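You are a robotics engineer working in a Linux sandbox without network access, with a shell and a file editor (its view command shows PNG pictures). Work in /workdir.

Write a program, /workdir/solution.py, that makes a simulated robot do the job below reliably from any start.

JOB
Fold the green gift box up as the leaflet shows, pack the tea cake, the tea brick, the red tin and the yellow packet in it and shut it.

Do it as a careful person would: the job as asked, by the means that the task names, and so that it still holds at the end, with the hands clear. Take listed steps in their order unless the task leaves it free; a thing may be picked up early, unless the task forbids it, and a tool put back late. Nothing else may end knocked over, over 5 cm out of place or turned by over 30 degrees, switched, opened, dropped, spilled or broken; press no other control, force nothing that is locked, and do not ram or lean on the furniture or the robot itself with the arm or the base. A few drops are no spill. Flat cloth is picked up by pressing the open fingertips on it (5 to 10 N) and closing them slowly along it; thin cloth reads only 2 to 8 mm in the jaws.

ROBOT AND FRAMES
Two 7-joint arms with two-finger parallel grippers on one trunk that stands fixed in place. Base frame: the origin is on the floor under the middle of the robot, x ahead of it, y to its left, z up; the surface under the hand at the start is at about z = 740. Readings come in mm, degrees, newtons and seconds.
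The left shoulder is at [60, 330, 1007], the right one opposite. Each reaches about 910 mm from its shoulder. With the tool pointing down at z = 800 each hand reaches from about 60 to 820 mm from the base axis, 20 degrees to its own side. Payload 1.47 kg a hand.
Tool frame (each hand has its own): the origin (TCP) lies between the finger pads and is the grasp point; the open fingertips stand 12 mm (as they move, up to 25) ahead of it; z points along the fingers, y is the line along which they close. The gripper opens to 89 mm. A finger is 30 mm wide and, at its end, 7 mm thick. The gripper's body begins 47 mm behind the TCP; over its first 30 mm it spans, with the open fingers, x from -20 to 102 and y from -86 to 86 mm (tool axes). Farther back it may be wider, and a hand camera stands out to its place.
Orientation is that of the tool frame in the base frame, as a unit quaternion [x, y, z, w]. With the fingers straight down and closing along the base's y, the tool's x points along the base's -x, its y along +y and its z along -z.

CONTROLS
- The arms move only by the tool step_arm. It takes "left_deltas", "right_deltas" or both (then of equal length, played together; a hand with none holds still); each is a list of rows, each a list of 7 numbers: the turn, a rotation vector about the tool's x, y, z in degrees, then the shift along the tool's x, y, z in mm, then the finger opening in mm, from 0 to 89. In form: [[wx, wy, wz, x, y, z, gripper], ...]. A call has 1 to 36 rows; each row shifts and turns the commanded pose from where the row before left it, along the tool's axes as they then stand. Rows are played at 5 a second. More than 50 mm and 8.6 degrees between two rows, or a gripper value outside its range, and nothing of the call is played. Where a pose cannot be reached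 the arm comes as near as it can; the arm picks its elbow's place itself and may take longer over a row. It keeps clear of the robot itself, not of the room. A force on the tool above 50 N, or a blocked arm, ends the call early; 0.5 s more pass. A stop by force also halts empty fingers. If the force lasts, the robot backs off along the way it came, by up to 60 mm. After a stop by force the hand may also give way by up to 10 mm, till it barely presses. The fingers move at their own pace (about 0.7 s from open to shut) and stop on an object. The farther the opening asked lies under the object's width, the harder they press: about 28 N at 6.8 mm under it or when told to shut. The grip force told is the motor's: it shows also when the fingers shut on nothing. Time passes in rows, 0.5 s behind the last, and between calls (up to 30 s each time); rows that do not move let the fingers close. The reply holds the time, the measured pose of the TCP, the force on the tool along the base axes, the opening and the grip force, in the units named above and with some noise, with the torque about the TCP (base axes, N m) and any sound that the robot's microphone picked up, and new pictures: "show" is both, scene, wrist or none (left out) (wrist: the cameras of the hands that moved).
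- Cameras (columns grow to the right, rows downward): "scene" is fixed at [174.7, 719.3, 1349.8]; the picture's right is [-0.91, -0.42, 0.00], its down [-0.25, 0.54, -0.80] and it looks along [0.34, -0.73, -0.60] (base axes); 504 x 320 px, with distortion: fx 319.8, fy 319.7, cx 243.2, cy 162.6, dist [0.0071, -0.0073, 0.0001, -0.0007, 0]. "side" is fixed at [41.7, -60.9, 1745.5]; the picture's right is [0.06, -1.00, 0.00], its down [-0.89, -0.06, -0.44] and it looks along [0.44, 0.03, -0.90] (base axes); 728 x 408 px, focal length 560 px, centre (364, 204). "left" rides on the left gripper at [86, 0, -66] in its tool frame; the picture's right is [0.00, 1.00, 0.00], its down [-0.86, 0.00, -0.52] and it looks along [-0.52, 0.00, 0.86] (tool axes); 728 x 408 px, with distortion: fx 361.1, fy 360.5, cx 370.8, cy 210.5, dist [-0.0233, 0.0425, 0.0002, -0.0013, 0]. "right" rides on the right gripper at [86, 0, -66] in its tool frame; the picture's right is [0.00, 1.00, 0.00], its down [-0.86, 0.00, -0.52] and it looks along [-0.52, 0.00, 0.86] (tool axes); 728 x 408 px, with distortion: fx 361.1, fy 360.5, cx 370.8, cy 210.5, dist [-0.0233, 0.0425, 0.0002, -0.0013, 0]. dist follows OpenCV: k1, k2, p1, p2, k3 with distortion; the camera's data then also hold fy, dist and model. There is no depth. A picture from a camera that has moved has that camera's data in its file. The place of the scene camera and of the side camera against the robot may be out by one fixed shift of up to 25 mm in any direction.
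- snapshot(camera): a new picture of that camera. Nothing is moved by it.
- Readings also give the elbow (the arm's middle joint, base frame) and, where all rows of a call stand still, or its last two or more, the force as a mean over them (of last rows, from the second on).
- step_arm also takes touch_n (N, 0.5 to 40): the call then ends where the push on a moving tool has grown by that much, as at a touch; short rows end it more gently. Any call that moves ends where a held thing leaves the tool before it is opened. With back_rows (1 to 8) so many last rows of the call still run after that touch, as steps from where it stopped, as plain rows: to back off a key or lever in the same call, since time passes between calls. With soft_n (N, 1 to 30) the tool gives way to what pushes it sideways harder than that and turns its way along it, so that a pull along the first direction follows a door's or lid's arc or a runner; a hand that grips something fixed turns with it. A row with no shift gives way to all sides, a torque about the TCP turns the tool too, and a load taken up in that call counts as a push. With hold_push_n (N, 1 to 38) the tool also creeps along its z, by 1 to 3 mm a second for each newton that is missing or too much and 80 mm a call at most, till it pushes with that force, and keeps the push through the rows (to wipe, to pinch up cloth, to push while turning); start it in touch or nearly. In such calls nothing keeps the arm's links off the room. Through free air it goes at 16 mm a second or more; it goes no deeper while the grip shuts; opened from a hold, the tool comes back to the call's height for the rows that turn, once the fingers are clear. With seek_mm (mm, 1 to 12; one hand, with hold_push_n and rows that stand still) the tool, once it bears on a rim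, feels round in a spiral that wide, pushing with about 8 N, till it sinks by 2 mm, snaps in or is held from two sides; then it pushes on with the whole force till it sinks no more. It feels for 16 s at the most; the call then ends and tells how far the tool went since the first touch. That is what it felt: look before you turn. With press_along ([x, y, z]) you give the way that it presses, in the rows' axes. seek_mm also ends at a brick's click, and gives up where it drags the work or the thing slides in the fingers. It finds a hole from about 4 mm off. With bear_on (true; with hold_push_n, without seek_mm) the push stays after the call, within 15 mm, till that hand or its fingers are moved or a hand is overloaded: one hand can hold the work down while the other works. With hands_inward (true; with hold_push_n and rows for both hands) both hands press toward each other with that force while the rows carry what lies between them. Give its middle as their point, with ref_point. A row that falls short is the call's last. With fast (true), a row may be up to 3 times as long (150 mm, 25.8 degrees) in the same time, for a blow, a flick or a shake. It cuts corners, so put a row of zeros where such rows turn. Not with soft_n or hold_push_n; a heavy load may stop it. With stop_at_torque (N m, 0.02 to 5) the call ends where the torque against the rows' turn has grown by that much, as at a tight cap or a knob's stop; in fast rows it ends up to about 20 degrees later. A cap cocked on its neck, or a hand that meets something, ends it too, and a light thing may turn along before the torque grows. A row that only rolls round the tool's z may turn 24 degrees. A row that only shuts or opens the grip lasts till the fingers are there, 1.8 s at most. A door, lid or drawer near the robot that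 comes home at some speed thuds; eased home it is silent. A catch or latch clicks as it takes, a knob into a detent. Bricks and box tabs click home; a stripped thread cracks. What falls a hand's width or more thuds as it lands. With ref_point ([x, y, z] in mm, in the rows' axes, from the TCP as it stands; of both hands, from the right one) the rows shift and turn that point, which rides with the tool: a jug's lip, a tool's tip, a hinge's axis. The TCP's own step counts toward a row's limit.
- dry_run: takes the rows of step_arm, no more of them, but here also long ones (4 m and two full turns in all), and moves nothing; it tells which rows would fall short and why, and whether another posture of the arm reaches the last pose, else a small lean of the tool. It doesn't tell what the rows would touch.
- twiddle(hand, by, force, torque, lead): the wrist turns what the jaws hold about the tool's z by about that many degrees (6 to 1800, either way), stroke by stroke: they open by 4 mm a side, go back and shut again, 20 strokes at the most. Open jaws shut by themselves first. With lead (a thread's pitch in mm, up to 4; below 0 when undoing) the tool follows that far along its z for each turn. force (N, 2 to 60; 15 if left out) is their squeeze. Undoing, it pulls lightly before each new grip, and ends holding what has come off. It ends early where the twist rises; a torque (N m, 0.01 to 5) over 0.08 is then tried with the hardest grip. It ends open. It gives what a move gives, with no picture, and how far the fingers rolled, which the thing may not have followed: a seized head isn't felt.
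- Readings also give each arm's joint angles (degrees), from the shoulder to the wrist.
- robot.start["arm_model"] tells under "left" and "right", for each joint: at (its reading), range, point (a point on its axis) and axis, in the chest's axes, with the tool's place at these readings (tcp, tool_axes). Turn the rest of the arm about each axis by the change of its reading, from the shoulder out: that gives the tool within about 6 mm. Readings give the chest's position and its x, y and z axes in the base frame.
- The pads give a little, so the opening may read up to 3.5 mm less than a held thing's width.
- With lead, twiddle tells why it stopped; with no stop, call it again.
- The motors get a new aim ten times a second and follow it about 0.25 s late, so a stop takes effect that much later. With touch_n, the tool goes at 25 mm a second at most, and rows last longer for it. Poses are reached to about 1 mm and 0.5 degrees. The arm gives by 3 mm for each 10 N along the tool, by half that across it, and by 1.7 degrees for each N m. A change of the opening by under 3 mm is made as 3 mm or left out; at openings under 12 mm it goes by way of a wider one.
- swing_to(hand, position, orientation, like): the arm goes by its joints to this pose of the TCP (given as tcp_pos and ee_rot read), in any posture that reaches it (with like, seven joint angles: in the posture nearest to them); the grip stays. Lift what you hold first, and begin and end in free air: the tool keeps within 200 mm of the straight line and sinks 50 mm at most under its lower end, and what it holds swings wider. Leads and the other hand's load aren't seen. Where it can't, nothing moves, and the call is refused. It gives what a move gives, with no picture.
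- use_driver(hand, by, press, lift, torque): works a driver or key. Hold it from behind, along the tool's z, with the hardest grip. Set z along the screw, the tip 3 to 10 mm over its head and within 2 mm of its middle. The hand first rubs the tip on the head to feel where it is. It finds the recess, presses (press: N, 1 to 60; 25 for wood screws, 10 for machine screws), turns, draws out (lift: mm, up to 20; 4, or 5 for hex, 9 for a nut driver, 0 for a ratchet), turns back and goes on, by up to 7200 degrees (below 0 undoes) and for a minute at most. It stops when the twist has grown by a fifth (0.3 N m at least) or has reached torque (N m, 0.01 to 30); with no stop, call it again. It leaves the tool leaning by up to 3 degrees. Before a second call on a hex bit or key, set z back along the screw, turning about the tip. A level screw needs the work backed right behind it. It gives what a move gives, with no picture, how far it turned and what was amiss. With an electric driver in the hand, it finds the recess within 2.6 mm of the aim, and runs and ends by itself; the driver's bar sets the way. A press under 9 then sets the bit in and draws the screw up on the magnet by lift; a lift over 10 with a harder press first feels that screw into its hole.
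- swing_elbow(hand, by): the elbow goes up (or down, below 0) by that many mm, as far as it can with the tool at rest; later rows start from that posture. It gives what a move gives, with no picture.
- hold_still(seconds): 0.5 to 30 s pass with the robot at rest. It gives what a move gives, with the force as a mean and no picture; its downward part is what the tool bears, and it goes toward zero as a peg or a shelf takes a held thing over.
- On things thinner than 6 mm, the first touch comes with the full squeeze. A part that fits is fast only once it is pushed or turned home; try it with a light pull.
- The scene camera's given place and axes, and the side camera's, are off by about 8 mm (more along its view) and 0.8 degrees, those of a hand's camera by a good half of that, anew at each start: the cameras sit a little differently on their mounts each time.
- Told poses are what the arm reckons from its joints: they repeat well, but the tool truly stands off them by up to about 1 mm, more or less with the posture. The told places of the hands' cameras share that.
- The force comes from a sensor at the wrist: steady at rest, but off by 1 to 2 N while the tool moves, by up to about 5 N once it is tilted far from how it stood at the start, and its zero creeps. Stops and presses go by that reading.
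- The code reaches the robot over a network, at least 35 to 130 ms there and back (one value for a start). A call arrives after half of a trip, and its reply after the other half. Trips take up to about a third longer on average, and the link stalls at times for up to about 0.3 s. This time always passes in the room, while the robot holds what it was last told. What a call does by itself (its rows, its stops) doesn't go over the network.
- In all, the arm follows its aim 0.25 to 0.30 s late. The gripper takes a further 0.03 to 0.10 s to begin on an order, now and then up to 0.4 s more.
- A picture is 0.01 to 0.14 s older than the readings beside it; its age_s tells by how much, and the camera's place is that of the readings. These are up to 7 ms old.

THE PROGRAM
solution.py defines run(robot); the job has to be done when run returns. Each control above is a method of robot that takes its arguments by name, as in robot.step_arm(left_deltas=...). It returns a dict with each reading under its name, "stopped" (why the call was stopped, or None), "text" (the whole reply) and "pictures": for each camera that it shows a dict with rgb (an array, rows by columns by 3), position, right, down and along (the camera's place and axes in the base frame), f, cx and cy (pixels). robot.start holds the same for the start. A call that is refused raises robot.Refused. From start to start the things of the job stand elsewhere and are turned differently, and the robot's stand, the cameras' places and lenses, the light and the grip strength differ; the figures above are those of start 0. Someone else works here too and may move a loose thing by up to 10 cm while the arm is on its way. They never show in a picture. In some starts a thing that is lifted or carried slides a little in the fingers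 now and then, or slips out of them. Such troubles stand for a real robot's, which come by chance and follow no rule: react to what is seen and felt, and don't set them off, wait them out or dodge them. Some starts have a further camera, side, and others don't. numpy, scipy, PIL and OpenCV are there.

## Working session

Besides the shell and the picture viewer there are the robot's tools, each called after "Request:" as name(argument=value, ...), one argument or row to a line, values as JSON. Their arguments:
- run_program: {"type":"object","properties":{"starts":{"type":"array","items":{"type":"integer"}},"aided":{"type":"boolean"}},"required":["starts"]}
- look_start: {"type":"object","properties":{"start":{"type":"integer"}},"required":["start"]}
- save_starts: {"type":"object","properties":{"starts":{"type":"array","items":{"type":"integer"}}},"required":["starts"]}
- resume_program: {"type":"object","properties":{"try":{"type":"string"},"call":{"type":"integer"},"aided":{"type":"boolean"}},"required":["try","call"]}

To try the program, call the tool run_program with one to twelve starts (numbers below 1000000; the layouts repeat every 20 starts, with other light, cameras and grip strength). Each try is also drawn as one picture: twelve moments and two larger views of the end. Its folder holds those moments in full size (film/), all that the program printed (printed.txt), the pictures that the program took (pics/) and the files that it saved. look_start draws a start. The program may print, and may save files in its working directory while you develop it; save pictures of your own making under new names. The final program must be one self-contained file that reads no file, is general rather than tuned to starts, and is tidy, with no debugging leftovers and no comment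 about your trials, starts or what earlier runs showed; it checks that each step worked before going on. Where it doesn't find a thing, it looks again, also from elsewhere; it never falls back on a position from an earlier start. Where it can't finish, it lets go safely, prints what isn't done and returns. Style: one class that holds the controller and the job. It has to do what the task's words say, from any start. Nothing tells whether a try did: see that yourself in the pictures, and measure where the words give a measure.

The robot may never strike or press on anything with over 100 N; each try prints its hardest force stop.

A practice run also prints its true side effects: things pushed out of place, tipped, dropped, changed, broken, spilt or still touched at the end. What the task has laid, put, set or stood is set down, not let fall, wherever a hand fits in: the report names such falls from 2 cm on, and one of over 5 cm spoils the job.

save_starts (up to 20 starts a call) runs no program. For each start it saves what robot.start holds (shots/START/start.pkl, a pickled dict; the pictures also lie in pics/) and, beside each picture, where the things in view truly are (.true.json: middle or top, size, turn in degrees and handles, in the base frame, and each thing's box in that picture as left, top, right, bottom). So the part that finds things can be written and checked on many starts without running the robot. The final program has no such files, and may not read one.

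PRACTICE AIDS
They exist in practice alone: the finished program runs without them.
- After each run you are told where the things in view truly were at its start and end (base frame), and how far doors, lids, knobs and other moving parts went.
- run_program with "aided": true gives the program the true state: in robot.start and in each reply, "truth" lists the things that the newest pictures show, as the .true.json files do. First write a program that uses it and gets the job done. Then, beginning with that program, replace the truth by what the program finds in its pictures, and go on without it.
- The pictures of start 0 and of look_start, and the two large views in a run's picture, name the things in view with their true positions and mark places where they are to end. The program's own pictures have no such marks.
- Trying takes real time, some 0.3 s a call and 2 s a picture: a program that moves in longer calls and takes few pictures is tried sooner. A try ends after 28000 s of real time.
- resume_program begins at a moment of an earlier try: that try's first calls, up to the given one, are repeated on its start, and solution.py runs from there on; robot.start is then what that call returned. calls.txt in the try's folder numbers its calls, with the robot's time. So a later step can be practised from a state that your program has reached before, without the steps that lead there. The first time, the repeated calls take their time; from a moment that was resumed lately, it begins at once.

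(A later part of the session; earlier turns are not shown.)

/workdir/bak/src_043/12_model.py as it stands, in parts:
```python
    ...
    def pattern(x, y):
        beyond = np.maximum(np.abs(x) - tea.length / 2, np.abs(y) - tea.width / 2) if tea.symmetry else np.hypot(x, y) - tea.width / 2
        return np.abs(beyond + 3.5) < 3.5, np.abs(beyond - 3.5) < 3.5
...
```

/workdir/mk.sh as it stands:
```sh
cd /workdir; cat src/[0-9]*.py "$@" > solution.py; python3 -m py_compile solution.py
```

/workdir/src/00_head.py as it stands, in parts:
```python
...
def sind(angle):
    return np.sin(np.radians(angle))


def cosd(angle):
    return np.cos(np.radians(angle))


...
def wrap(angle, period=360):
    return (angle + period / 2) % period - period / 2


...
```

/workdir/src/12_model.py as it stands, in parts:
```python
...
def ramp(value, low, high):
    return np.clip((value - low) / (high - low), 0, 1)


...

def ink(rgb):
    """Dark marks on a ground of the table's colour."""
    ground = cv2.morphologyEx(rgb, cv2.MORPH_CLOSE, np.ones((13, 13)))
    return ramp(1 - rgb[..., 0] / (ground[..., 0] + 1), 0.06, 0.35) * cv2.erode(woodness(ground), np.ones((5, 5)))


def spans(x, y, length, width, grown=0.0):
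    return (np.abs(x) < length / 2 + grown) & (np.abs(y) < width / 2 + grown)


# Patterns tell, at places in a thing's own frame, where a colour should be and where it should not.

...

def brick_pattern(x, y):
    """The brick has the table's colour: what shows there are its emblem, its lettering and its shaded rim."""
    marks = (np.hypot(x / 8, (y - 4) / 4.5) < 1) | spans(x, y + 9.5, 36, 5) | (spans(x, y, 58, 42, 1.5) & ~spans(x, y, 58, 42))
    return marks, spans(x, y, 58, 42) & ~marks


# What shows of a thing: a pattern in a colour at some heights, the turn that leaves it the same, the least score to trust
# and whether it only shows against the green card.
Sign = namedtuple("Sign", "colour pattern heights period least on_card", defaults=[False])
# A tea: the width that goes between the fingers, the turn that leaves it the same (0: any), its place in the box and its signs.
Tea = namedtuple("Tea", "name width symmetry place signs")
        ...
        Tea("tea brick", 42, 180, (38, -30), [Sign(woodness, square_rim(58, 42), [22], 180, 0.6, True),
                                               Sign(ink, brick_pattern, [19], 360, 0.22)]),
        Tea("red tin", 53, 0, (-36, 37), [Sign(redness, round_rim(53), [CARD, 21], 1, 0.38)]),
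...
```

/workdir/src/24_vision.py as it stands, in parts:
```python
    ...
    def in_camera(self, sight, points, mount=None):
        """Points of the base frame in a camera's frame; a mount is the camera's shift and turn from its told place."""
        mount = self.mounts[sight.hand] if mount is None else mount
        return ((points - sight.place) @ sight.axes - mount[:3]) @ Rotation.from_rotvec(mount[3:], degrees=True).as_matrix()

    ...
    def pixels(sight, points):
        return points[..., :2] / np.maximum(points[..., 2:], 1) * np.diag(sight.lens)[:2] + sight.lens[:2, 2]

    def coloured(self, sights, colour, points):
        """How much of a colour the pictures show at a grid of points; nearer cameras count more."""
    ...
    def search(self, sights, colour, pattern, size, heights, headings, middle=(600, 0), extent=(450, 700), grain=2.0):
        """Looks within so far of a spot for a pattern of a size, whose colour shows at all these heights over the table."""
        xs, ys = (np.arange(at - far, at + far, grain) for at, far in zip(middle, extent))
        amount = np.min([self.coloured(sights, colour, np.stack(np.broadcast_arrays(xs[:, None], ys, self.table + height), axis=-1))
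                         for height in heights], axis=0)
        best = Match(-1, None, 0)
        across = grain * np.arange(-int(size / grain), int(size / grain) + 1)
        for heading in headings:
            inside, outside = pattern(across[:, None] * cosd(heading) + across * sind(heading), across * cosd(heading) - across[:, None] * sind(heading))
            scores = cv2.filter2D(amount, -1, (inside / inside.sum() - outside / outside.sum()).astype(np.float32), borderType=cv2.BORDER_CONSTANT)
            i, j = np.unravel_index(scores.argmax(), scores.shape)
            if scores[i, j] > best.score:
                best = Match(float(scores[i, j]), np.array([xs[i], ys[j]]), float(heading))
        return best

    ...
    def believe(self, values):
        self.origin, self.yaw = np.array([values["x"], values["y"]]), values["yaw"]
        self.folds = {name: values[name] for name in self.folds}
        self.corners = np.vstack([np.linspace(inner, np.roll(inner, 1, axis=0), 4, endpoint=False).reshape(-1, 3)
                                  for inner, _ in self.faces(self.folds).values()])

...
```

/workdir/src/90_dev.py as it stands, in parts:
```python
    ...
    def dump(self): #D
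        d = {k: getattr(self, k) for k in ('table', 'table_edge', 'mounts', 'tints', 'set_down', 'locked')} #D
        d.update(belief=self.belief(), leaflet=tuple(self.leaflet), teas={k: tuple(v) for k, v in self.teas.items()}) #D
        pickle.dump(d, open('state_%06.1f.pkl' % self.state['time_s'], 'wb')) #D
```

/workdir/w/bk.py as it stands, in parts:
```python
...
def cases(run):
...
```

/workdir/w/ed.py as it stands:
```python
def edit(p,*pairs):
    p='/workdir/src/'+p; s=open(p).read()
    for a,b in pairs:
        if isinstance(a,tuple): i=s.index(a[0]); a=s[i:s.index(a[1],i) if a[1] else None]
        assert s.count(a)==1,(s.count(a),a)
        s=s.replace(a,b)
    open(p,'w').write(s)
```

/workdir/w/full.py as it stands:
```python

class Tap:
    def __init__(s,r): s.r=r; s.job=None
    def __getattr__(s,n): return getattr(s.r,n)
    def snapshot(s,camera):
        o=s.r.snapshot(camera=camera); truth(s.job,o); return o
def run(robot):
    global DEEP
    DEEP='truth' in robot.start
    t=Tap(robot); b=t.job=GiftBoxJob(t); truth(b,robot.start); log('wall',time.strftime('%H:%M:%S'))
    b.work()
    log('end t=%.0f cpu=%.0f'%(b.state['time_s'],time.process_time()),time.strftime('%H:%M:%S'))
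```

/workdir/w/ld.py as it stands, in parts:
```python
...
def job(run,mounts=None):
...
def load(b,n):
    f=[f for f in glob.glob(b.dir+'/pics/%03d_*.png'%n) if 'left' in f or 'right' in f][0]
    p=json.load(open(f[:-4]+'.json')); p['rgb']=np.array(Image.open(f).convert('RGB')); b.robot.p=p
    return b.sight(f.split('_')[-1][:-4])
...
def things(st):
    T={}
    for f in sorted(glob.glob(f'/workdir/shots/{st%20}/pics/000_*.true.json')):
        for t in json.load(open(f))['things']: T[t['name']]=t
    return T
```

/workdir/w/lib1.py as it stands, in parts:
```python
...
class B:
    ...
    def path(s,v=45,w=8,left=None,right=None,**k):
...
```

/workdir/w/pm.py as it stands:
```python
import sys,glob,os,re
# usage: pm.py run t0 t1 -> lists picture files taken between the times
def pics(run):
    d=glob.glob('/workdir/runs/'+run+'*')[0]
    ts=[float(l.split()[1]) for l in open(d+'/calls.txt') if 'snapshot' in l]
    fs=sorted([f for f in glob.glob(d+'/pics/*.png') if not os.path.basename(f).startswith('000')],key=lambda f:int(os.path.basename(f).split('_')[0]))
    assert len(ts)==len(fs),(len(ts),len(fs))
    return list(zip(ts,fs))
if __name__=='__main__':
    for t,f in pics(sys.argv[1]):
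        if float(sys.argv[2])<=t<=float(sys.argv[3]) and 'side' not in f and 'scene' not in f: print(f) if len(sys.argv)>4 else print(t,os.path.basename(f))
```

View /workdir/w/a.png

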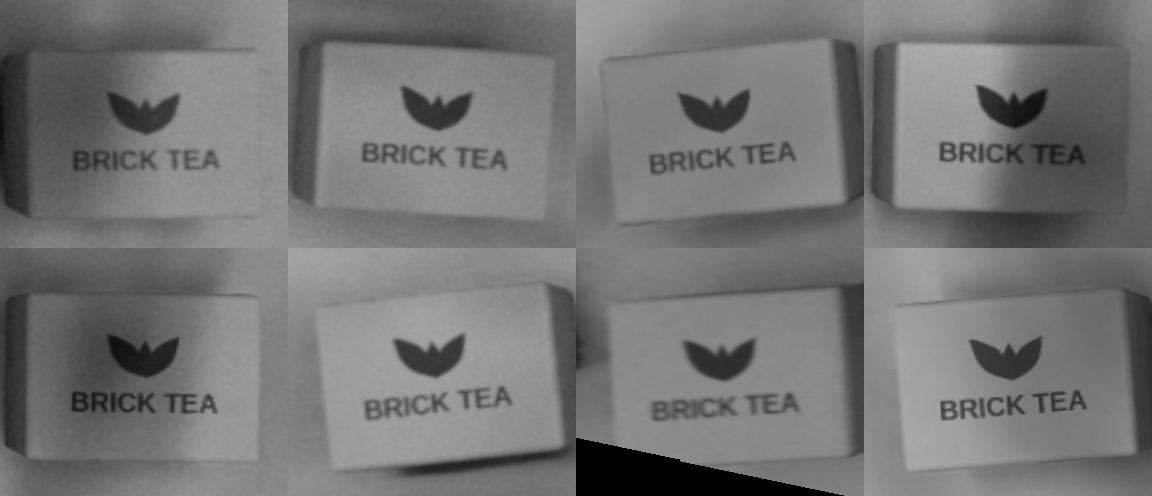

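```bash
cd /workdir; cp -r src bak/src_1230; python3 - <<'E'
import sys; sys.path.insert(0,'/workdir/w'); from ed import edit
edit('12_model.py',(('def brick_pattern(x, y):','\n\n\n# What shows'),'''def brick_pattern(x, y):
    """The brick has the table's colour: what shows there are its emblem and the two words under it."""
    emblem = (np.hypot(x / 8.5, (y - 7.5) / 7.5) < 1) & (y < 7.5)
    return (emblem, spans(x + 10, y + 6.6, 17, 5.4), spans(x - 10, y + 6.6, 17, 5.4),
            spans(x, y, 52, 36) & ~spans(x, y - 5, 21, 13) & ~spans(x, y + 6.6, 40, 8))'''),
("# Patterns tell, at places in a thing's own frame, where a colour should be and where it should not.","# Patterns tell, at places in a thing's own frame, where a colour should be, in one patch or several, and where it should not."))
edit('24_vision.py',(('            inside, outside = pattern(','            i, j = np.unravel'),'''            *patches, outside = pattern(across[:, None] * cosd(heading) + across * sind(heading), across * cosd(heading) - across[:, None] * sind(heading))
            scores = np.prod([cv2.filter2D(amount, -1, np.float32(patch / patch.sum() - outside / outside.sum()), borderType=cv2.BORDER_CONSTANT).clip(0)
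                              for patch in patches], axis=0) ** (1 / len(patches))
'''))
E
cat w/ed.py; sed -n '/^def brick_pattern/,/^# A tea/p' src/12_model.py; sed -n '/def search/,/return best/p' src/24_vision.py | tail -12; sh mk.sh w/full.py
cat > w/bk2.py <<'E'
from bk import *
import cv2
out=[]
for r in sys.argv[1:]:
  for b,k,t,ss,sp,h,pk,f in cases(r):
    if pk: continue
    g=1 if k=='near' else 2
    m=b.search(ss,S.ink,S.brick_pattern,48,[19],np.arange(0,360,4*g),sp,(16,16) if 0 else (36,36),g)
    # false: blank the brick out
    col=b.coloured
    def masked(sights,colour,P):
        a=col(sights,colour,P); a[np.hypot(P[...,0]-sp[0],P[...,1]-sp[1])<12]=0; return a
    b.coloured=masked
    m2=b.search(ss,S.ink,S.brick_pattern,48,[19],np.arange(0,360,4*g),sp,(90,90) if g==1 else (200,300),g)
    del b.coloured
    out.append((r,k,t,m.score,np.linalg.norm(m.spot-sp) if m.spot is not None else 99,S.wrap(m.heading-h,180),m2.score,m2.spot,os.path.basename(f)))
pickle.dump(out,open('bk_%s.pkl'%sys.argv[1],'wb'))
E
cd w; (python3 bk2.py 071_start53 071_start54 071_start56 071_start57 071_start55 & python3 bk2.py 071_start59 071_start60 071_start61 071_start63 071_start52 071_start64; wait); cat > bk3.py <<'E'
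import pickle,glob,numpy as np
np.set_printoptions(precision=2,suppress=True,linewidth=200)
o=sum([pickle.load(open(f,'rb')) for f in glob.glob('bk_*.pkl')],[])
for k in ('near','look','one'):
    a=np.array([(x[3],x[4],abs(x[5]),x[6]) for x in o if x[1]==k]); print(k,len(a)); 
    for i,n in enumerate(('score','err','head','false')): print('  ',n,np.percentile(a[:,i],[0,5,25,50,75,95,100]))
for x in sorted(o,key=lambda x:-x[6])[:8]: print(x[0],x[1],x[2],'%.2f'%x[3],'%.2f'%x[6],x[7],x[8])
print()
for x in sorted([x for x in o if x[1]=='near'],key=lambda x:x[3])[:6]: print(x[0],x[1],x[2],'%.2f'%x[3],'%.0f'%x[4],x[8])
E
python3 bk3.py
```

```text
def edit(p,*pairs):
    p='/workdir/src/'+p; s=open(p).read()
    for a,b in pairs:
        if isinstance(a,tuple): i=s.index(a[0]); a=s[i:s.index(a[1],i) if a[1] else None]
        assert s.count(a)==1,(s.count(a),a)
        s=s.replace(a,b)
    open(p,'w').write(s)
def brick_pattern(x, y):
    """The brick has the table's colour: what shows there are its emblem and the two words under it."""
    emblem = (np.hypot(x / 8.5, (y - 7.5) / 7.5) < 1) & (y < 7.5)
    return (emblem, spans(x + 10, y + 6.6, 17, 5.4), spans(x - 10, y + 6.6, 17, 5.4),
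            spans(x, y, 52, 36) & ~spans(x, y - 5, 21, 13) & ~spans(x, y + 6.6, 40, 8))


# What shows of a thing: a pattern in a colour at some heights, the turn that leaves it the same, the least score to trust
# and whether it only shows against the green card.
Sign = namedtuple("Sign", "colour pattern heights period least on_card", defaults=[False])
# A tea: the width that goes between the fingers, the turn that leaves it the same (0: any), its place in the box and its signs.
        amount = np.min([self.coloured(sights, colour, np.stack(np.broadcast_arrays(xs[:, None], ys, self.table + height), axis=-1))
                         for height in heights], axis=0)
        best = Match(-1, None, 0)
        across = grain * np.arange(-int(size / grain), int(size / grain) + 1)
        for heading in headings:
            *patches, outside = pattern(across[:, None] * cosd(heading) + across * sind(heading), across * cosd(heading) - across[:, None] * sind(heading))
            scores = np.prod([cv2.filter2D(amount, -1, np.float32(patch / patch.sum() - outside / outside.sum()), borderType=cv2.BORDER_CONSTANT).clip(0)
                              for patch in patches], axis=0) ** (1 / len(patches))
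            i, j = np.unravel_index(scores.argmax(), scores.shape)
            if scores[i, j] > best.score:
                best = Match(float(scores[i, j]), np.array([xs[i], ys[j]]), float(heading))
        return best
near 29
   score [0.26 0.27 0.37 0.54 0.61 0.64 0.66]
   err [ 1.    1.    2.    3.16  4.12 31.57 32.65]
   head [ 0.   0.   0.   4.   4.  50.4 52. ]
   false [0.19 0.21 0.29 0.33 0.35 0.44 0.46]
look 28
   score [0.39 0.41 0.5  0.55 0.57 0.73 0.75]
   err [ 2.    2.    2.62 30.1  34.06 36.77 36.88]
   head [ 0.  0.  0.  2. 32. 60. 60.]
   false [0.2  0.23 0.43 0.59 0.67 0.72 0.81]
one 62
   score [0.02 0.19 0.4  0.53 0.6  0.67 0.78]
   err [ 0.    0.    2.    6.77 31.29 36.88 39.7 ]
   head [ 0.   0.   0.   8.  40.  67.8 88. ]
   false [0.16 0.25 0.46 0.61 0.67 0.78 0.83]
071_start53 one 652.1 0.38 0.83 [ 468. -224.] 324_left.png
071_start59 look 373.7 0.56 0.81 [ 472. -132.] 201_left.png
071_start57 one 743.8 0.28 0.79 [286. -88.] 365_left.png
071_start57 one 671.7 0.52 0.78 [538.  20.] 328_left.png
071_start54 one 805.5 0.60 0.78 [344. -82.] 391_left.png
071_start63 one 669.2 0.78 0.77 [ 544. -278.] 337_left.png
071_start64 one 878.4 0.51 0.76 [ 730. -234.] 425_left.png
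071_start52 one 717.7 0.52 0.74 [ 490. -328.] 355_left.png

071_start53 near 846.6 0.26 31 421_left.png
071_start53 near 816.5 0.27 30 405_left.png
071_start53 near 934.4 0.29 4 460_right.png
071_start57 near 98.8 0.30 33 047_right.png
071_start53 near 997.0 0.31 4 483_right.png
071_start53 near 965.9 0.32 4 471_right.png
```

```bash
cd /workdir/w; cat > bk4.py <<'E'
from bk import *
import cv2
ims=[]
for r,tt in (('071_start59',373.7),('071_start57',671.7),('071_start53',816.5)):
  for b,k,t,ss,sp,h,pk,f in cases(r):
    if abs(t-tt)<.05:
        g=1 if k=='near' else 2
        xs,ys=np.arange(-100,100)*g+sp[0],np.arange(-130,130)*g+sp[1]
        P=np.stack(np.broadcast_arrays(xs[:,None],ys,b.table+19),-1)
        a=b.coloured(ss,S.ink,P); rgb=np.stack([b.coloured(ss,lambda c:c[...,i],P) for i in (2,1,0)],-1)
        m=b.search(ss,S.ink,S.brick_pattern,48,[19],np.arange(0,360,4*g),sp,(100*g,130*g),g); print(m,sp,a.max())
        q=((m.spot-[xs[0],ys[0]])/g).astype(int)
        im=np.vstack([rgb,255*a[...,None]*[1,1,1]]).clip(0,255).astype('uint8').copy(); cv2.circle(im,(int(q[1]),int(q[0])+200),3,(0,0,255),-1)
        ims.append(im); break
cv2.imwrite('a.png',cv2.resize(np.hstack(ims),None,fx=1.7,fy=1.7))
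E
python3 bk4.py
```

```text
Match(score=0.5556645393371582, spot=array([ 308., -380.]), heading=56.0) [ 332. -418.] 0.99572897
Match(score=0.6452340483665466, spot=array([ 498., -150.]), heading=168.0) [ 418. -246.] 0.9999027
Match(score=0.4465349316596985, spot=array([ 443., -210.]), heading=4.0) [ 367. -258.] 0.9999878
```

View /workdir/w/a.png

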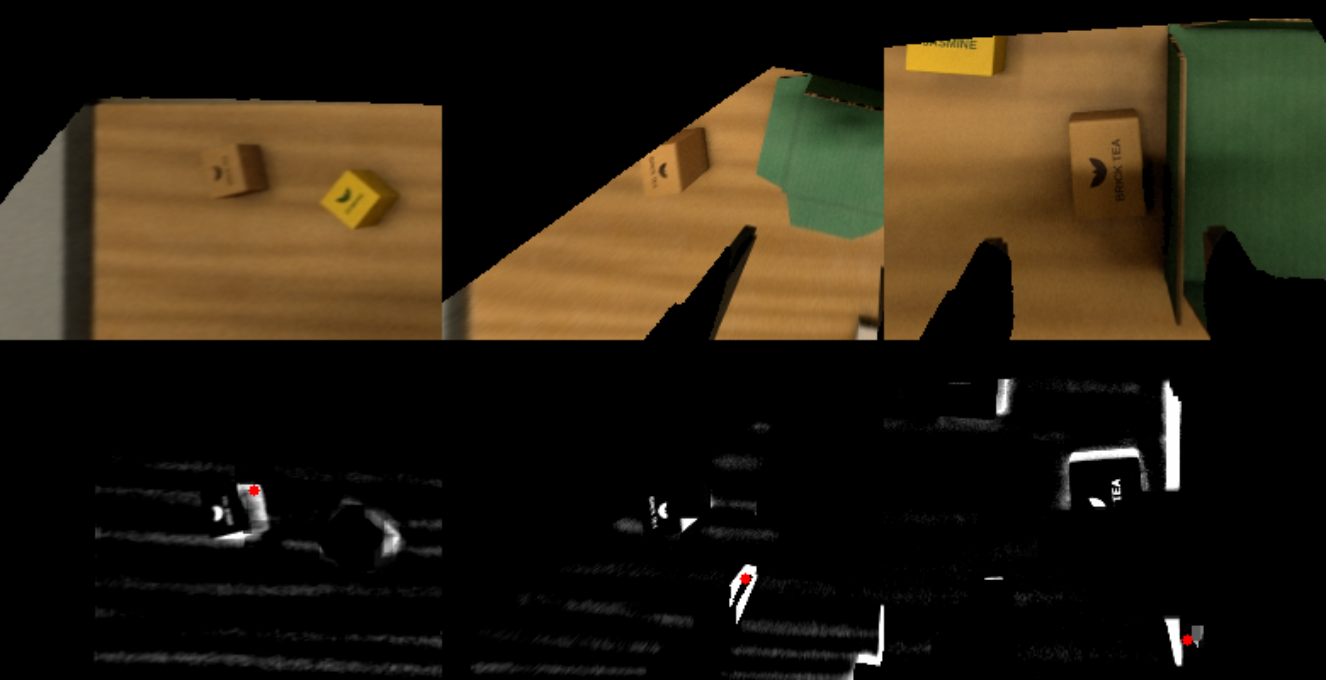

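```bash
cd /workdir; python3 - <<'E'
import sys; sys.path.insert(0,'/workdir/w'); from ed import edit
edit('12_model.py',(('def brick_pattern(x, y):','\n\n\n# What shows'),'''def brick_pattern(x, y):
    """The brick has the table's colour: what shows there are its emblem and the two words under it."""
    emblem = (np.hypot(x / 8.5, (y - 7.5) / 7.5) < 1) & (y < 7.5)
    words = [spans(x + at, y + 6.6, 17, 5.4) for at in (10, -10)]
    blank = ~spans(x, y - 5, 21, 13) & ~spans(x, y + 6.6, 40, 8)
    return emblem, blank & spans(x, y - 6, 36, 20), words[0], blank & spans(x + 14, y + 6.6, 22, 18), words[1], blank & spans(x - 14, y + 6.6, 22, 18)'''),
("where a colour should be, in one patch or several, and where it should not.","where a colour should be and where it should not, once or several times."),
(('def ink(rgb):','\n\n\ndef spans'),'''def ink(rgb):
    """Dark marks on a brown ground, in light or in shade."""
    red, green, blue = np.moveaxis(cv2.morphologyEx(rgb, cv2.MORPH_CLOSE, np.ones((13, 13))) + 1, -1, 0)
    brown = (np.abs(green / red - 0.65) < 0.2) & (np.abs(blue / green - 0.48) < 0.23)
    return ramp(1 - rgb[..., 0] / red, 0.06, 0.4) * brown'''))
edit('24_vision.py',(('            *patches, outside = pattern(','            i, j = np.unravel'),'''            patches = pattern(across[:, None] * cosd(heading) + across * sind(heading), across * cosd(heading) - across[:, None] * sind(heading))
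            count = len(patches) // 2
            scores = np.prod([cv2.filter2D(amount, -1, np.float32(inside / inside.sum() - count * outside / outside.sum()), borderType=cv2.BORDER_CONSTANT).clip(0)
                              for inside, outside in zip(patches[::2], patches[1::2])], axis=0) ** (1 / count)
'''))
E
sh mk.sh w/full.py; cd w;  (python3 bk2.py 071_start53 071_start54 071_start56 071_start57 071_start55 & python3 bk2.py 071_start59 071_start60 071_start61 071_start63 071_start52 071_start64; wait); python3 bk3.py
```

```text
near 29
   score [0.47 0.5  0.54 0.56 0.58 0.61 0.63]
   err [1.   1.   1.41 2.   2.83 4.28 6.32]
   head [0. 0. 0. 0. 4. 4. 8.]
   false [0.16 0.17 0.19 0.21 0.28 0.38 0.4 ]
look 28
   score [0.3  0.3  0.34 0.36 0.45 0.5  0.5 ]
   err [0.   0.   2.   2.   2.83 3.9  4.47]
   head [0. 0. 0. 0. 8. 8. 8.]
   false [0.14 0.15 0.24 0.28 0.41 0.53 0.57]
one 62
   score [0.13 0.16 0.28 0.41 0.47 0.56 0.58]
   err [ 0.    0.    2.    4.    8.43 38.16 39.7 ]
   head [ 0.  0.  0.  0.  8. 59. 88.]
   false [0.13 0.14 0.25 0.37 0.5  0.56 0.57]
071_start53 look 836.0 0.50 0.57 [ 285. -348.] 416_left.png
071_start60 one 6.2 0.54 0.57 [ 354. -464.] 007_right.png
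071_start53 one 948.4 0.42 0.56 [ 287. -349.] 467_right.png
071_start53 one 6.3 0.50 0.56 [ 286. -346.] 007_right.png
071_start64 one 6.5 0.51 0.56 [ 512. -610.] 007_right.png
071_start53 look 159.8 0.44 0.55 [ 286. -348.] 083_left.png
071_start53 one 980.2 0.16 0.55 [ 287. -349.] 478_left.png
071_start56 one 6.4 0.56 0.55 [ 400. -286.] 007_right.png

071_start53 near 871.1 0.47 2 433_left.png
071_start53 near 1027.3 0.50 1 494_right.png
071_start53 near 855.7 0.51 2 425_left.png
071_start53 near 965.9 0.52 1 471_right.png
071_start53 near 997.0 0.53 1 483_right.png
071_start53 near 808.7 0.53 1 401_left.png
```

```bash
cd /workdir/w; cat > bk5.py <<'E'
from bk import *
import cv2
o={'b':[], 'y':[]}
for r in (52,53,54,56,57,59,60,61,63,64):
  for b,k,t,ss,sp,h,pk,f in cases('071_start%d'%r):
    if pk: continue
    for n,spot in (('b',sp),('y',b.teas['yellow packet'].spot if 'yellow packet' in b.teas else None)):
        if spot is None: continue
        u=np.arange(-30,31,1.5); P=np.stack(np.broadcast_arrays(u[:,None]+spot[0],u+spot[1],b.table+20),-1)
        for s in ss:
            w=b.pixels(s,b.in_camera(s,P)).astype(np.float32)
            if cv2.remap(s.clear,w,None,1)[10:30,10:30].min()<1: continue
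            c=cv2.morphologyEx(cv2.remap(s.rgb,w,None,1),cv2.MORPH_CLOSE,np.ones((13,13)))[20,20]+1
            o[n].append((c[1]/c[0],c[2]/c[1],c[0]))
np.set_printoptions(precision=2)
for n in o: print(n,len(o[n]),'\n',np.percentile(o[n],[0,2,10,50,90,98,100],axis=0).T)
E
python3 bk5.py
```

```text
b 110 
 [[  0.63   0.67   0.69   0.71   0.73   0.74   0.75]
 [  0.37   0.41   0.46   0.52   0.57   0.6    0.68]
 [ 19.37  99.87 114.23 148.58 179.84 193.6  207.61]]
y 62 
 [[  0.73   0.75   0.76   0.77   0.79   0.8    1.02]
 [  0.22   0.22   0.25   0.29   0.36   0.38   0.42]
 [ 79.99 156.4  191.44 218.87 239.19 245.46 251.52]]
```

```bash
cd /workdir; python3 - <<'E'
import sys; sys.path.insert(0,'/workdir/w'); from ed import edit
edit('12_model.py',("(np.abs(green / red - 0.65) < 0.2) & (np.abs(blue / green - 0.48) < 0.23)","(np.abs(green / red - 0.66) < 0.16) & (np.abs(green / red - blue / green - 0.16) < 0.17)"))
E
sh mk.sh w/full.py; cd w;  (python3 bk2.py 071_start53 071_start54 071_start56 071_start57 071_start55 & python3 bk2.py 071_start59 071_start60 071_start61 071_start63 071_start52 071_start64; wait); python3 bk3.py | head -25
```

```text
near 29
   score [0.47 0.5  0.54 0.56 0.58 0.61 0.63]
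   err [1.   1.   1.41 2.   2.83 4.28 6.32]
   head [0. 0. 0. 0. 4. 4. 8.]
   false [0.16 0.17 0.19 0.21 0.27 0.38 0.4 ]
look 28
   score [0.3  0.3  0.34 0.36 0.45 0.5  0.5 ]
   err [0.   0.   2.   2.   2.83 3.9  4.47]
   head [0. 0. 0. 0. 8. 8. 8.]
   false [0.1  0.12 0.14 0.18 0.23 0.38 0.46]
one 62
   score [0.13 0.16 0.28 0.41 0.47 0.56 0.58]
   err [ 0.    0.    2.    4.    8.43 38.16 39.7 ]
   head [ 0.  0.  0.  0.  8. 59. 88.]
   false [0.12 0.13 0.18 0.23 0.32 0.4  0.51]
071_start57 one 671.7 0.46 0.51 [538.  20.] 328_left.png
071_start57 one 743.8 0.18 0.49 [ 244. -476.] 365_left.png
071_start59 look 258.1 0.31 0.46 [ 462. -128.] 146_left.png
071_start55 one 177.3 0.23 0.42 [ 780. -216.] 095_left.png
071_start57 look 830.7 0.44 0.41 [ 486. -110.] 414_left.png
071_start59 one 780.4 0.22 0.40 [ 376. -334.] 390_left.png
071_start63 one 669.2 0.33 0.40 [ 394. -412.] 337_left.png
071_start53 near 816.5 0.56 0.40 [ 445. -211.] 405_left.png

071_start53 near 871.1 0.47 2 433_left.png
```

```bash
cd /workdir/w; cat > bk4.py <<'E'
from bk import *
import cv2
ims=[]
o=sum([pickle.load(open(f,'rb')) for f in glob.glob('bk_*.pkl')],[])
for x in sorted([x for x in o if x[1]!='one'],key=lambda x:-x[6])[:8]:
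  for b,k,t,ss,sp,h,pk,f in cases(x[0]):
    if abs(t-x[2])<.05:
        g=1 if k=='near' else 2; sp=x[7]
        xs,ys=np.arange(-60,60,g)+sp[0],np.arange(-60,60,g)+sp[1]
        P=np.stack(np.broadcast_arrays(xs[:,None],ys,b.table+19),-1)
        a=b.coloured(ss,S.ink,P); rgb=np.stack([b.coloured(ss,lambda c:c[...,i],P) for i in (2,1,0)],-1)
        ims.append(cv2.resize(np.vstack([rgb,255*a[...,None]*[1,1,1]]).clip(0,255).astype('uint8'),(160,320))); print(k,round(x[6],2),end='; '); break
cv2.imwrite('a.png',np.hstack(ims))
E
python3 bk4.py
```

```text
look 0.46; look 0.41; near 0.4; near 0.39; near 0.38; near 0.36; near 0.34; look 0.34; 
```

View /workdir/w/a.png

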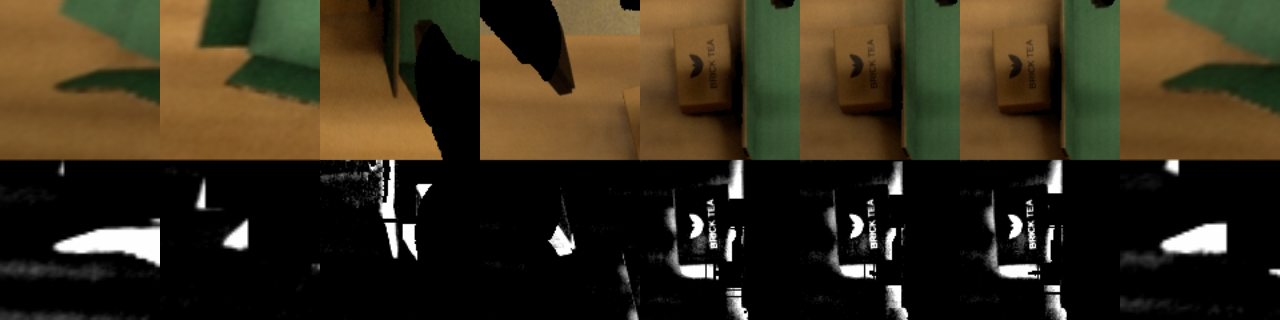

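```bash
cd /workdir; python3 - <<'E'
import sys; sys.path.insert(0,'/workdir/w'); from ed import edit
edit('12_model.py',("0.06, 0.4) * brown","0.06, 0.4) * brown * (rgb[..., 1] < 0.92 * rgb[..., 0])"),("[19], 360, 0.22)","[19], 360, 0.26)"))
E
sh mk.sh w/full.py; cd w;  (python3 bk2.py 071_start53 071_start54 071_start56 071_start57 071_start55 & python3 bk2.py 071_start59 071_start60 071_start61 071_start63 071_start52 071_start64; wait); python3 bk3.py | head -10; ls *.py | tr '\n' ' '; grep -l "spotted" *.py
```

```text
near 29
   score [0.47 0.5  0.54 0.56 0.58 0.61 0.63]
   err [1.   1.   1.41 2.   2.83 4.28 6.32]
   head [0. 0. 0. 0. 4. 4. 8.]
   false [0.16 0.17 0.18 0.2  0.27 0.37 0.39]
look 28
   score [0.3  0.3  0.34 0.36 0.45 0.5  0.5 ]
   err [0.   0.   2.   2.   2.83 3.9  4.47]
   head [0. 0. 0. 0. 8. 8. 8.]
   false [0.1  0.12 0.14 0.17 0.23 0.26 0.35]
bk.py bk2.py bk3.py bk4.py bk5.py data.py e1.py e10.py e11.py e12.py e13.py e14.py e15.py e16.py e17.py e18.py e19.py e2.py e20.py e21.py e22.py e3.py e4.py e5.py e6.py e7.py e8.py e9.py ed.py fake.py fitc.py full.py g1.py kin0.py ld.py lib0.py lib1.py mont.py pm.py r1.py r2.py r3.py res.py resume.py t.py t1.py t2.py t3.py t4.py t5.py t6.py v1.py v2.py v3.py v4.py v5.py vis.py x1.py x2.py r1.py
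```

```bash
cd /workdir/w; cat > bk6.py <<'E'
from bk import *
for r in sys.argv[1:]:
    try: b=job(r)
    except Exception as e: print(r,'skip'); continue
    st=int(r.split('start')[1]); T=things(st)
    fs=[f for t,f in pm.pics(r) if 'side' not in f and 'scene' not in f][:6]
    d=pickle.load(open(sorted(glob.glob(b.dir+'/state_*.pkl'))[0],'rb')); b.table_edge=d['table_edge']; b.believe(d['belief'])
    ss=[load(b,int(os.path.basename(f).split('_')[0])) for f in fs]
    t0=time.time(); m=b.search(ss,S.ink,S.brick_pattern,48,[19],np.arange(0,360,8),(540,0),(340,700),2); dt=time.time()-t0
    sp=np.array(T['tea brick']['centre'][:2]) if 'tea brick' in T else m.spot
    col=b.coloured
    def masked(sights,colour,P):
        a=col(sights,colour,P); a[np.hypot(P[...,0]-sp[0],P[...,1]-sp[1])<25]=0; return a
    b.coloured=masked
    m2=b.search(ss,S.ink,S.brick_pattern,48,[19],np.arange(0,360,8),(540,0),(340,700),2)
    print(st,'%.2f'%m.score,m.spot-sp,'false %.2f'%m2.score,m2.spot,end=' | ')
E
(python3 bk6.py 071_start5{2,3,4,5,6,7,8,9} 062_start4{2,3} > /tmp/a.txt & python3 bk6.py 071_start6{0,1,4} 062_start4{5,8} 067_start{47,49,50,51} 057_start46 > /tmp/b.txt; wait); cat /tmp/a.txt /tmp/b.txt
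```

```text
52 0.40 [ 2. -2.] false 0.24 [338 590] | 53 0.50 [ 266. 1008.] false 0.50 [706 688] | 54 0.45 [2. 1.] false 0.33 [576 688] | 55 0.35 [-3. -4.] false 0.31 [534 638] | 56 0.46 [-2. -1.] false 0.18 [212  20] | 57 0.34 [ 0. -1.] false 0.27 [ 600 -568] | 58 0.40 [-211.  938.] false 0.40 [348 638] | 59 0.47 [-1. -1.] false 0.40 [378 688] | 42 0.34 [ 48. 958.] false 0.34 [446 640] | 43 0.49 [0. 0.] false 0.31 [306 638] | 60 0.46 [ 1. -3.] false 0.33 [530 640] | 61 0.45 [ 2. -1.] false 0.23 [ 342 -424] | 64 0.47 [-157. 1083.] false 0.47 [460 686] | 45 0.41 [-170.  918.] false 0.41 [398 638] | 48 0.58 [-196. -205.] false 0.58 [ 210 -638] | 47 0.40 [ 2. -1.] false 0.27 [208 216] | 49 0.46 [ -33. -303.] false 0.46 [ 676 -546] | 50 0.48 [2. 0.] false 0.28 [ 204 -278] | 51 0.40 [-310. -172.] false 0.40 [ 208 -652] | 46 0.48 [-1. -1.] false 0.13 [ 246 -588] | 
```

```bash
cd /workdir/w; cat > bk7.py <<'E'
from bk import *
import cv2
ims=[]
for r,sp in (('071_start53',(706,688)),('071_start58',(348,638)),('071_start64',(460,686)),('062_start45',(398,638)),('062_start48',(210,-638)),('067_start49',(676,-546)),('067_start51',(208,-652)),('071_start57',(600,-568))):
    b=job(r); fs=[f for t,f in pm.pics(r) if 'side' not in f and 'scene' not in f][:6]
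    ss=[load(b,int(os.path.basename(f).split('_')[0])) for f in fs]; g=2
    xs,ys=np.arange(-70,70,g)+sp[0],np.arange(-70,70,g)+sp[1]
    P=np.stack(np.broadcast_arrays(xs[:,None],ys,b.table+19),-1)
    a=b.coloured(ss,S.ink,P); rgb=np.stack([b.coloured(ss,lambda c:c[...,i],P) for i in (2,1,0)],-1)
    ims.append(cv2.resize(np.vstack([rgb,255*a[...,None]*[1,1,1]]).clip(0,255).astype('uint8'),(160,320)))
cv2.imwrite('a.png',np.hstack(ims))
print(np.array([things(s)['tea brick']['centre'][:2] for s in range(20) if 'tea brick' in things(s)]).T)
print(np.abs(np.array([things(s)[n]['centre'][1] for s in range(20) for n in ('tea cake','red tin','yellow packet') if n in things(s)])).max())
E
python3 bk7.py
```

```text
[[ 517.  694.  398.  576.  617.  568.  277.  686.  406.  709.  616.  518.  418.  440.  452.  621.  498.  418.  559.  333.]
 [-395. -191. -318. -296. -397. -280. -245. -163. -433. -243. -298. -480. -522. -320. -323. -398. -319. -205. -300. -417.]]
517.0
```

View /workdir/w/a.png

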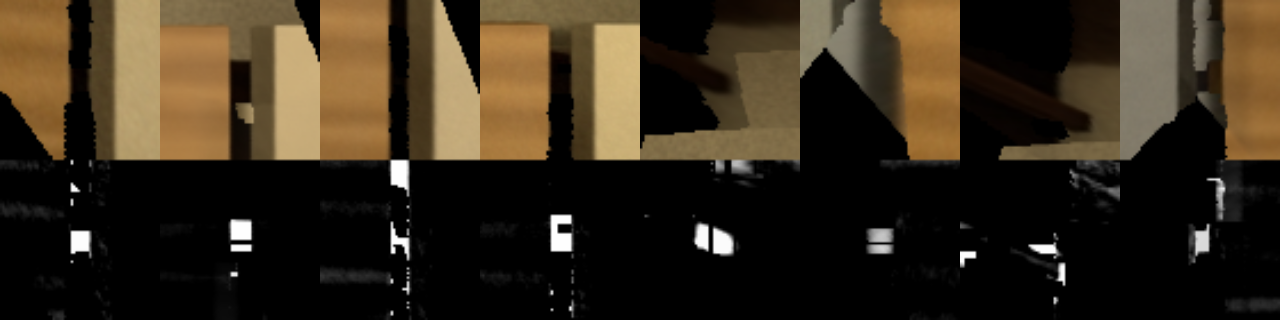

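```bash
cd /workdir; python3 - <<'E'
import sys; sys.path.insert(0,'/workdir/w'); from ed import edit
edit('12_model.py',(('def ink(rgb):','\n\n\ndef spans'),'''def plainness(rgb):
    """A brown ground, in light or in shade, without print on it."""
    red, green, blue = np.moveaxis(cv2.morphologyEx(rgb, cv2.MORPH_CLOSE, np.ones((13, 13))) + 1, -1, 0)
    brown = (np.abs(green / red - 0.66) < 0.16) & (np.abs(green / red - blue / green - 0.16) < 0.17) & (red > 45)
    return brown * np.maximum(ramp(rgb[..., 0] / red, 0.6, 0.94), rgb[..., 1] > 0.92 * rgb[..., 0])'''),
("    return emblem, blank & spans(x, y - 6, 36, 20), words[0], blank & spans(x + 14, y + 6.6, 22, 18), words[1], blank & spans(x - 14, y + 6.6, 22, 18)",
 "    return blank & spans(x, y - 6, 36, 20), emblem, blank & spans(x + 14, y + 6.6, 22, 18), words[0], blank & spans(x - 14, y + 6.6, 22, 18), words[1]"),
("Sign(ink,","Sign(plainness,"))
edit('24_vision.py',(('            count = len(patches)','            i, j = np.unravel'),'''            count = len(patches) // 2
            kernels = [np.float32(count * inside / inside.sum() - outside / outside.sum()) for inside, outside in zip(patches[::2], patches[1::2])]
            scores = np.prod([cv2.filter2D(amount, -1, kernel, delta=1 - count, borderType=cv2.BORDER_CONSTANT).clip(0) for kernel in kernels], axis=0) ** (1 / count)
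'''))
E
sh mk.sh w/full.py; cd w; sed -i 's/S\.ink/S.plainness/g' bk*.py; (python3 bk2.py 071_start53 071_start54 071_start56 071_start57 071_start55 & python3 bk2.py 071_start59 071_start60 071_start61 071_start63 071_start52 071_start64; wait); python3 bk3.py | head -10; (python3 bk6.py 071_start5{2,3,4,5,6,7,8,9} 062_start4{2,3} > /tmp/a.txt & python3 bk6.py 071_start6{0,1,4} 062_start4{5,8} 067_start{47,49,50,51} 057_start46 > /tmp/b.txt; wait); cat /tmp/a.txt /tmp/b.txt
```

```text
near 29
   score [0.39 0.45 0.53 0.56 0.58 0.61 0.63]
   err [0.   1.   1.41 2.   2.83 4.28 6.32]
   head [0. 0. 0. 0. 4. 4. 8.]
   false [0.44 0.46 0.48 0.53 0.57 0.6  0.62]
look 28
   score [0.28 0.29 0.32 0.35 0.44 0.49 0.5 ]
   err [0.   0.   2.   2.   2.83 3.9  4.47]
   head [0. 0. 0. 0. 8. 8. 8.]
   false [0.41 0.48 0.51 0.52 0.56 0.61 0.62]
Still running in the background as job /tmp/bash_jobs.1000/05ab0fb23f83 (pid 10412).
```

```bash
kill -- -$(cat /tmp/bash_jobs.1000/05ab0fb23f83/pid); cd /workdir/w; sed -i 's/<12\]=0/<16]=1/' bk2.py; sed -i 's/<25\]=0/<25]=1/' bk6.py; export OPENCV_FOR_THREADS_NUM=1 OMP_NUM_THREADS=1 OPENBLAS_NUM_THREADS=1; (python3 bk6.py 071_start5{2,3,4,5,7,8,9} 062_start42 > /tmp/a.txt & python3 bk6.py 071_start6{0,4} 062_start4{5,8} 067_start{47,49,50,51} > /tmp/b.txt; wait); cat /tmp/a.txt /tmp/b.txt
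```

```text
52 0.40 [ 2. -2.] false 0.07 [ 418 -562] | 53 0.43 [2. 0.] false 0.07 [ 416 -296] | 54 0.45 [2. 1.] false 0.10 [ 424 -312] | 55 0.35 [-3. -4.] false 0.08 [ 590 -406] | 57 0.34 [ 0. -1.] false 0.12 [ 396 -180] | 58 0.36 [ 3. -2.] false 0.09 [ 536 -280] | 59 0.47 [-1. -1.] false 0.17 [ 310 -396] | 42 0.31 [ 0. -2.] false 0.13 [ 378 -294] | 60 0.46 [ 1. -3.] false 0.19 [242 468] | 64 0.38 [-1. -3.] false 0.09 [ 608 -360] | 45 0.36 [ 0. -2.] false 0.11 [ 590 -254] | 48 0.51 [ 0. -1.] false 0.17 [ 384 -410] | 47 0.40 [ 2. -1.] false 0.09 [ 660 -150] | 49 0.29 [ 3. -3.] false 0.11 [ 712 -210] | 50 0.47 [2. 0.] false 0.12 [ 644 -276] | 51 0.37 [ 0. -2.] false 0.11 [ 494 -456] | 
```

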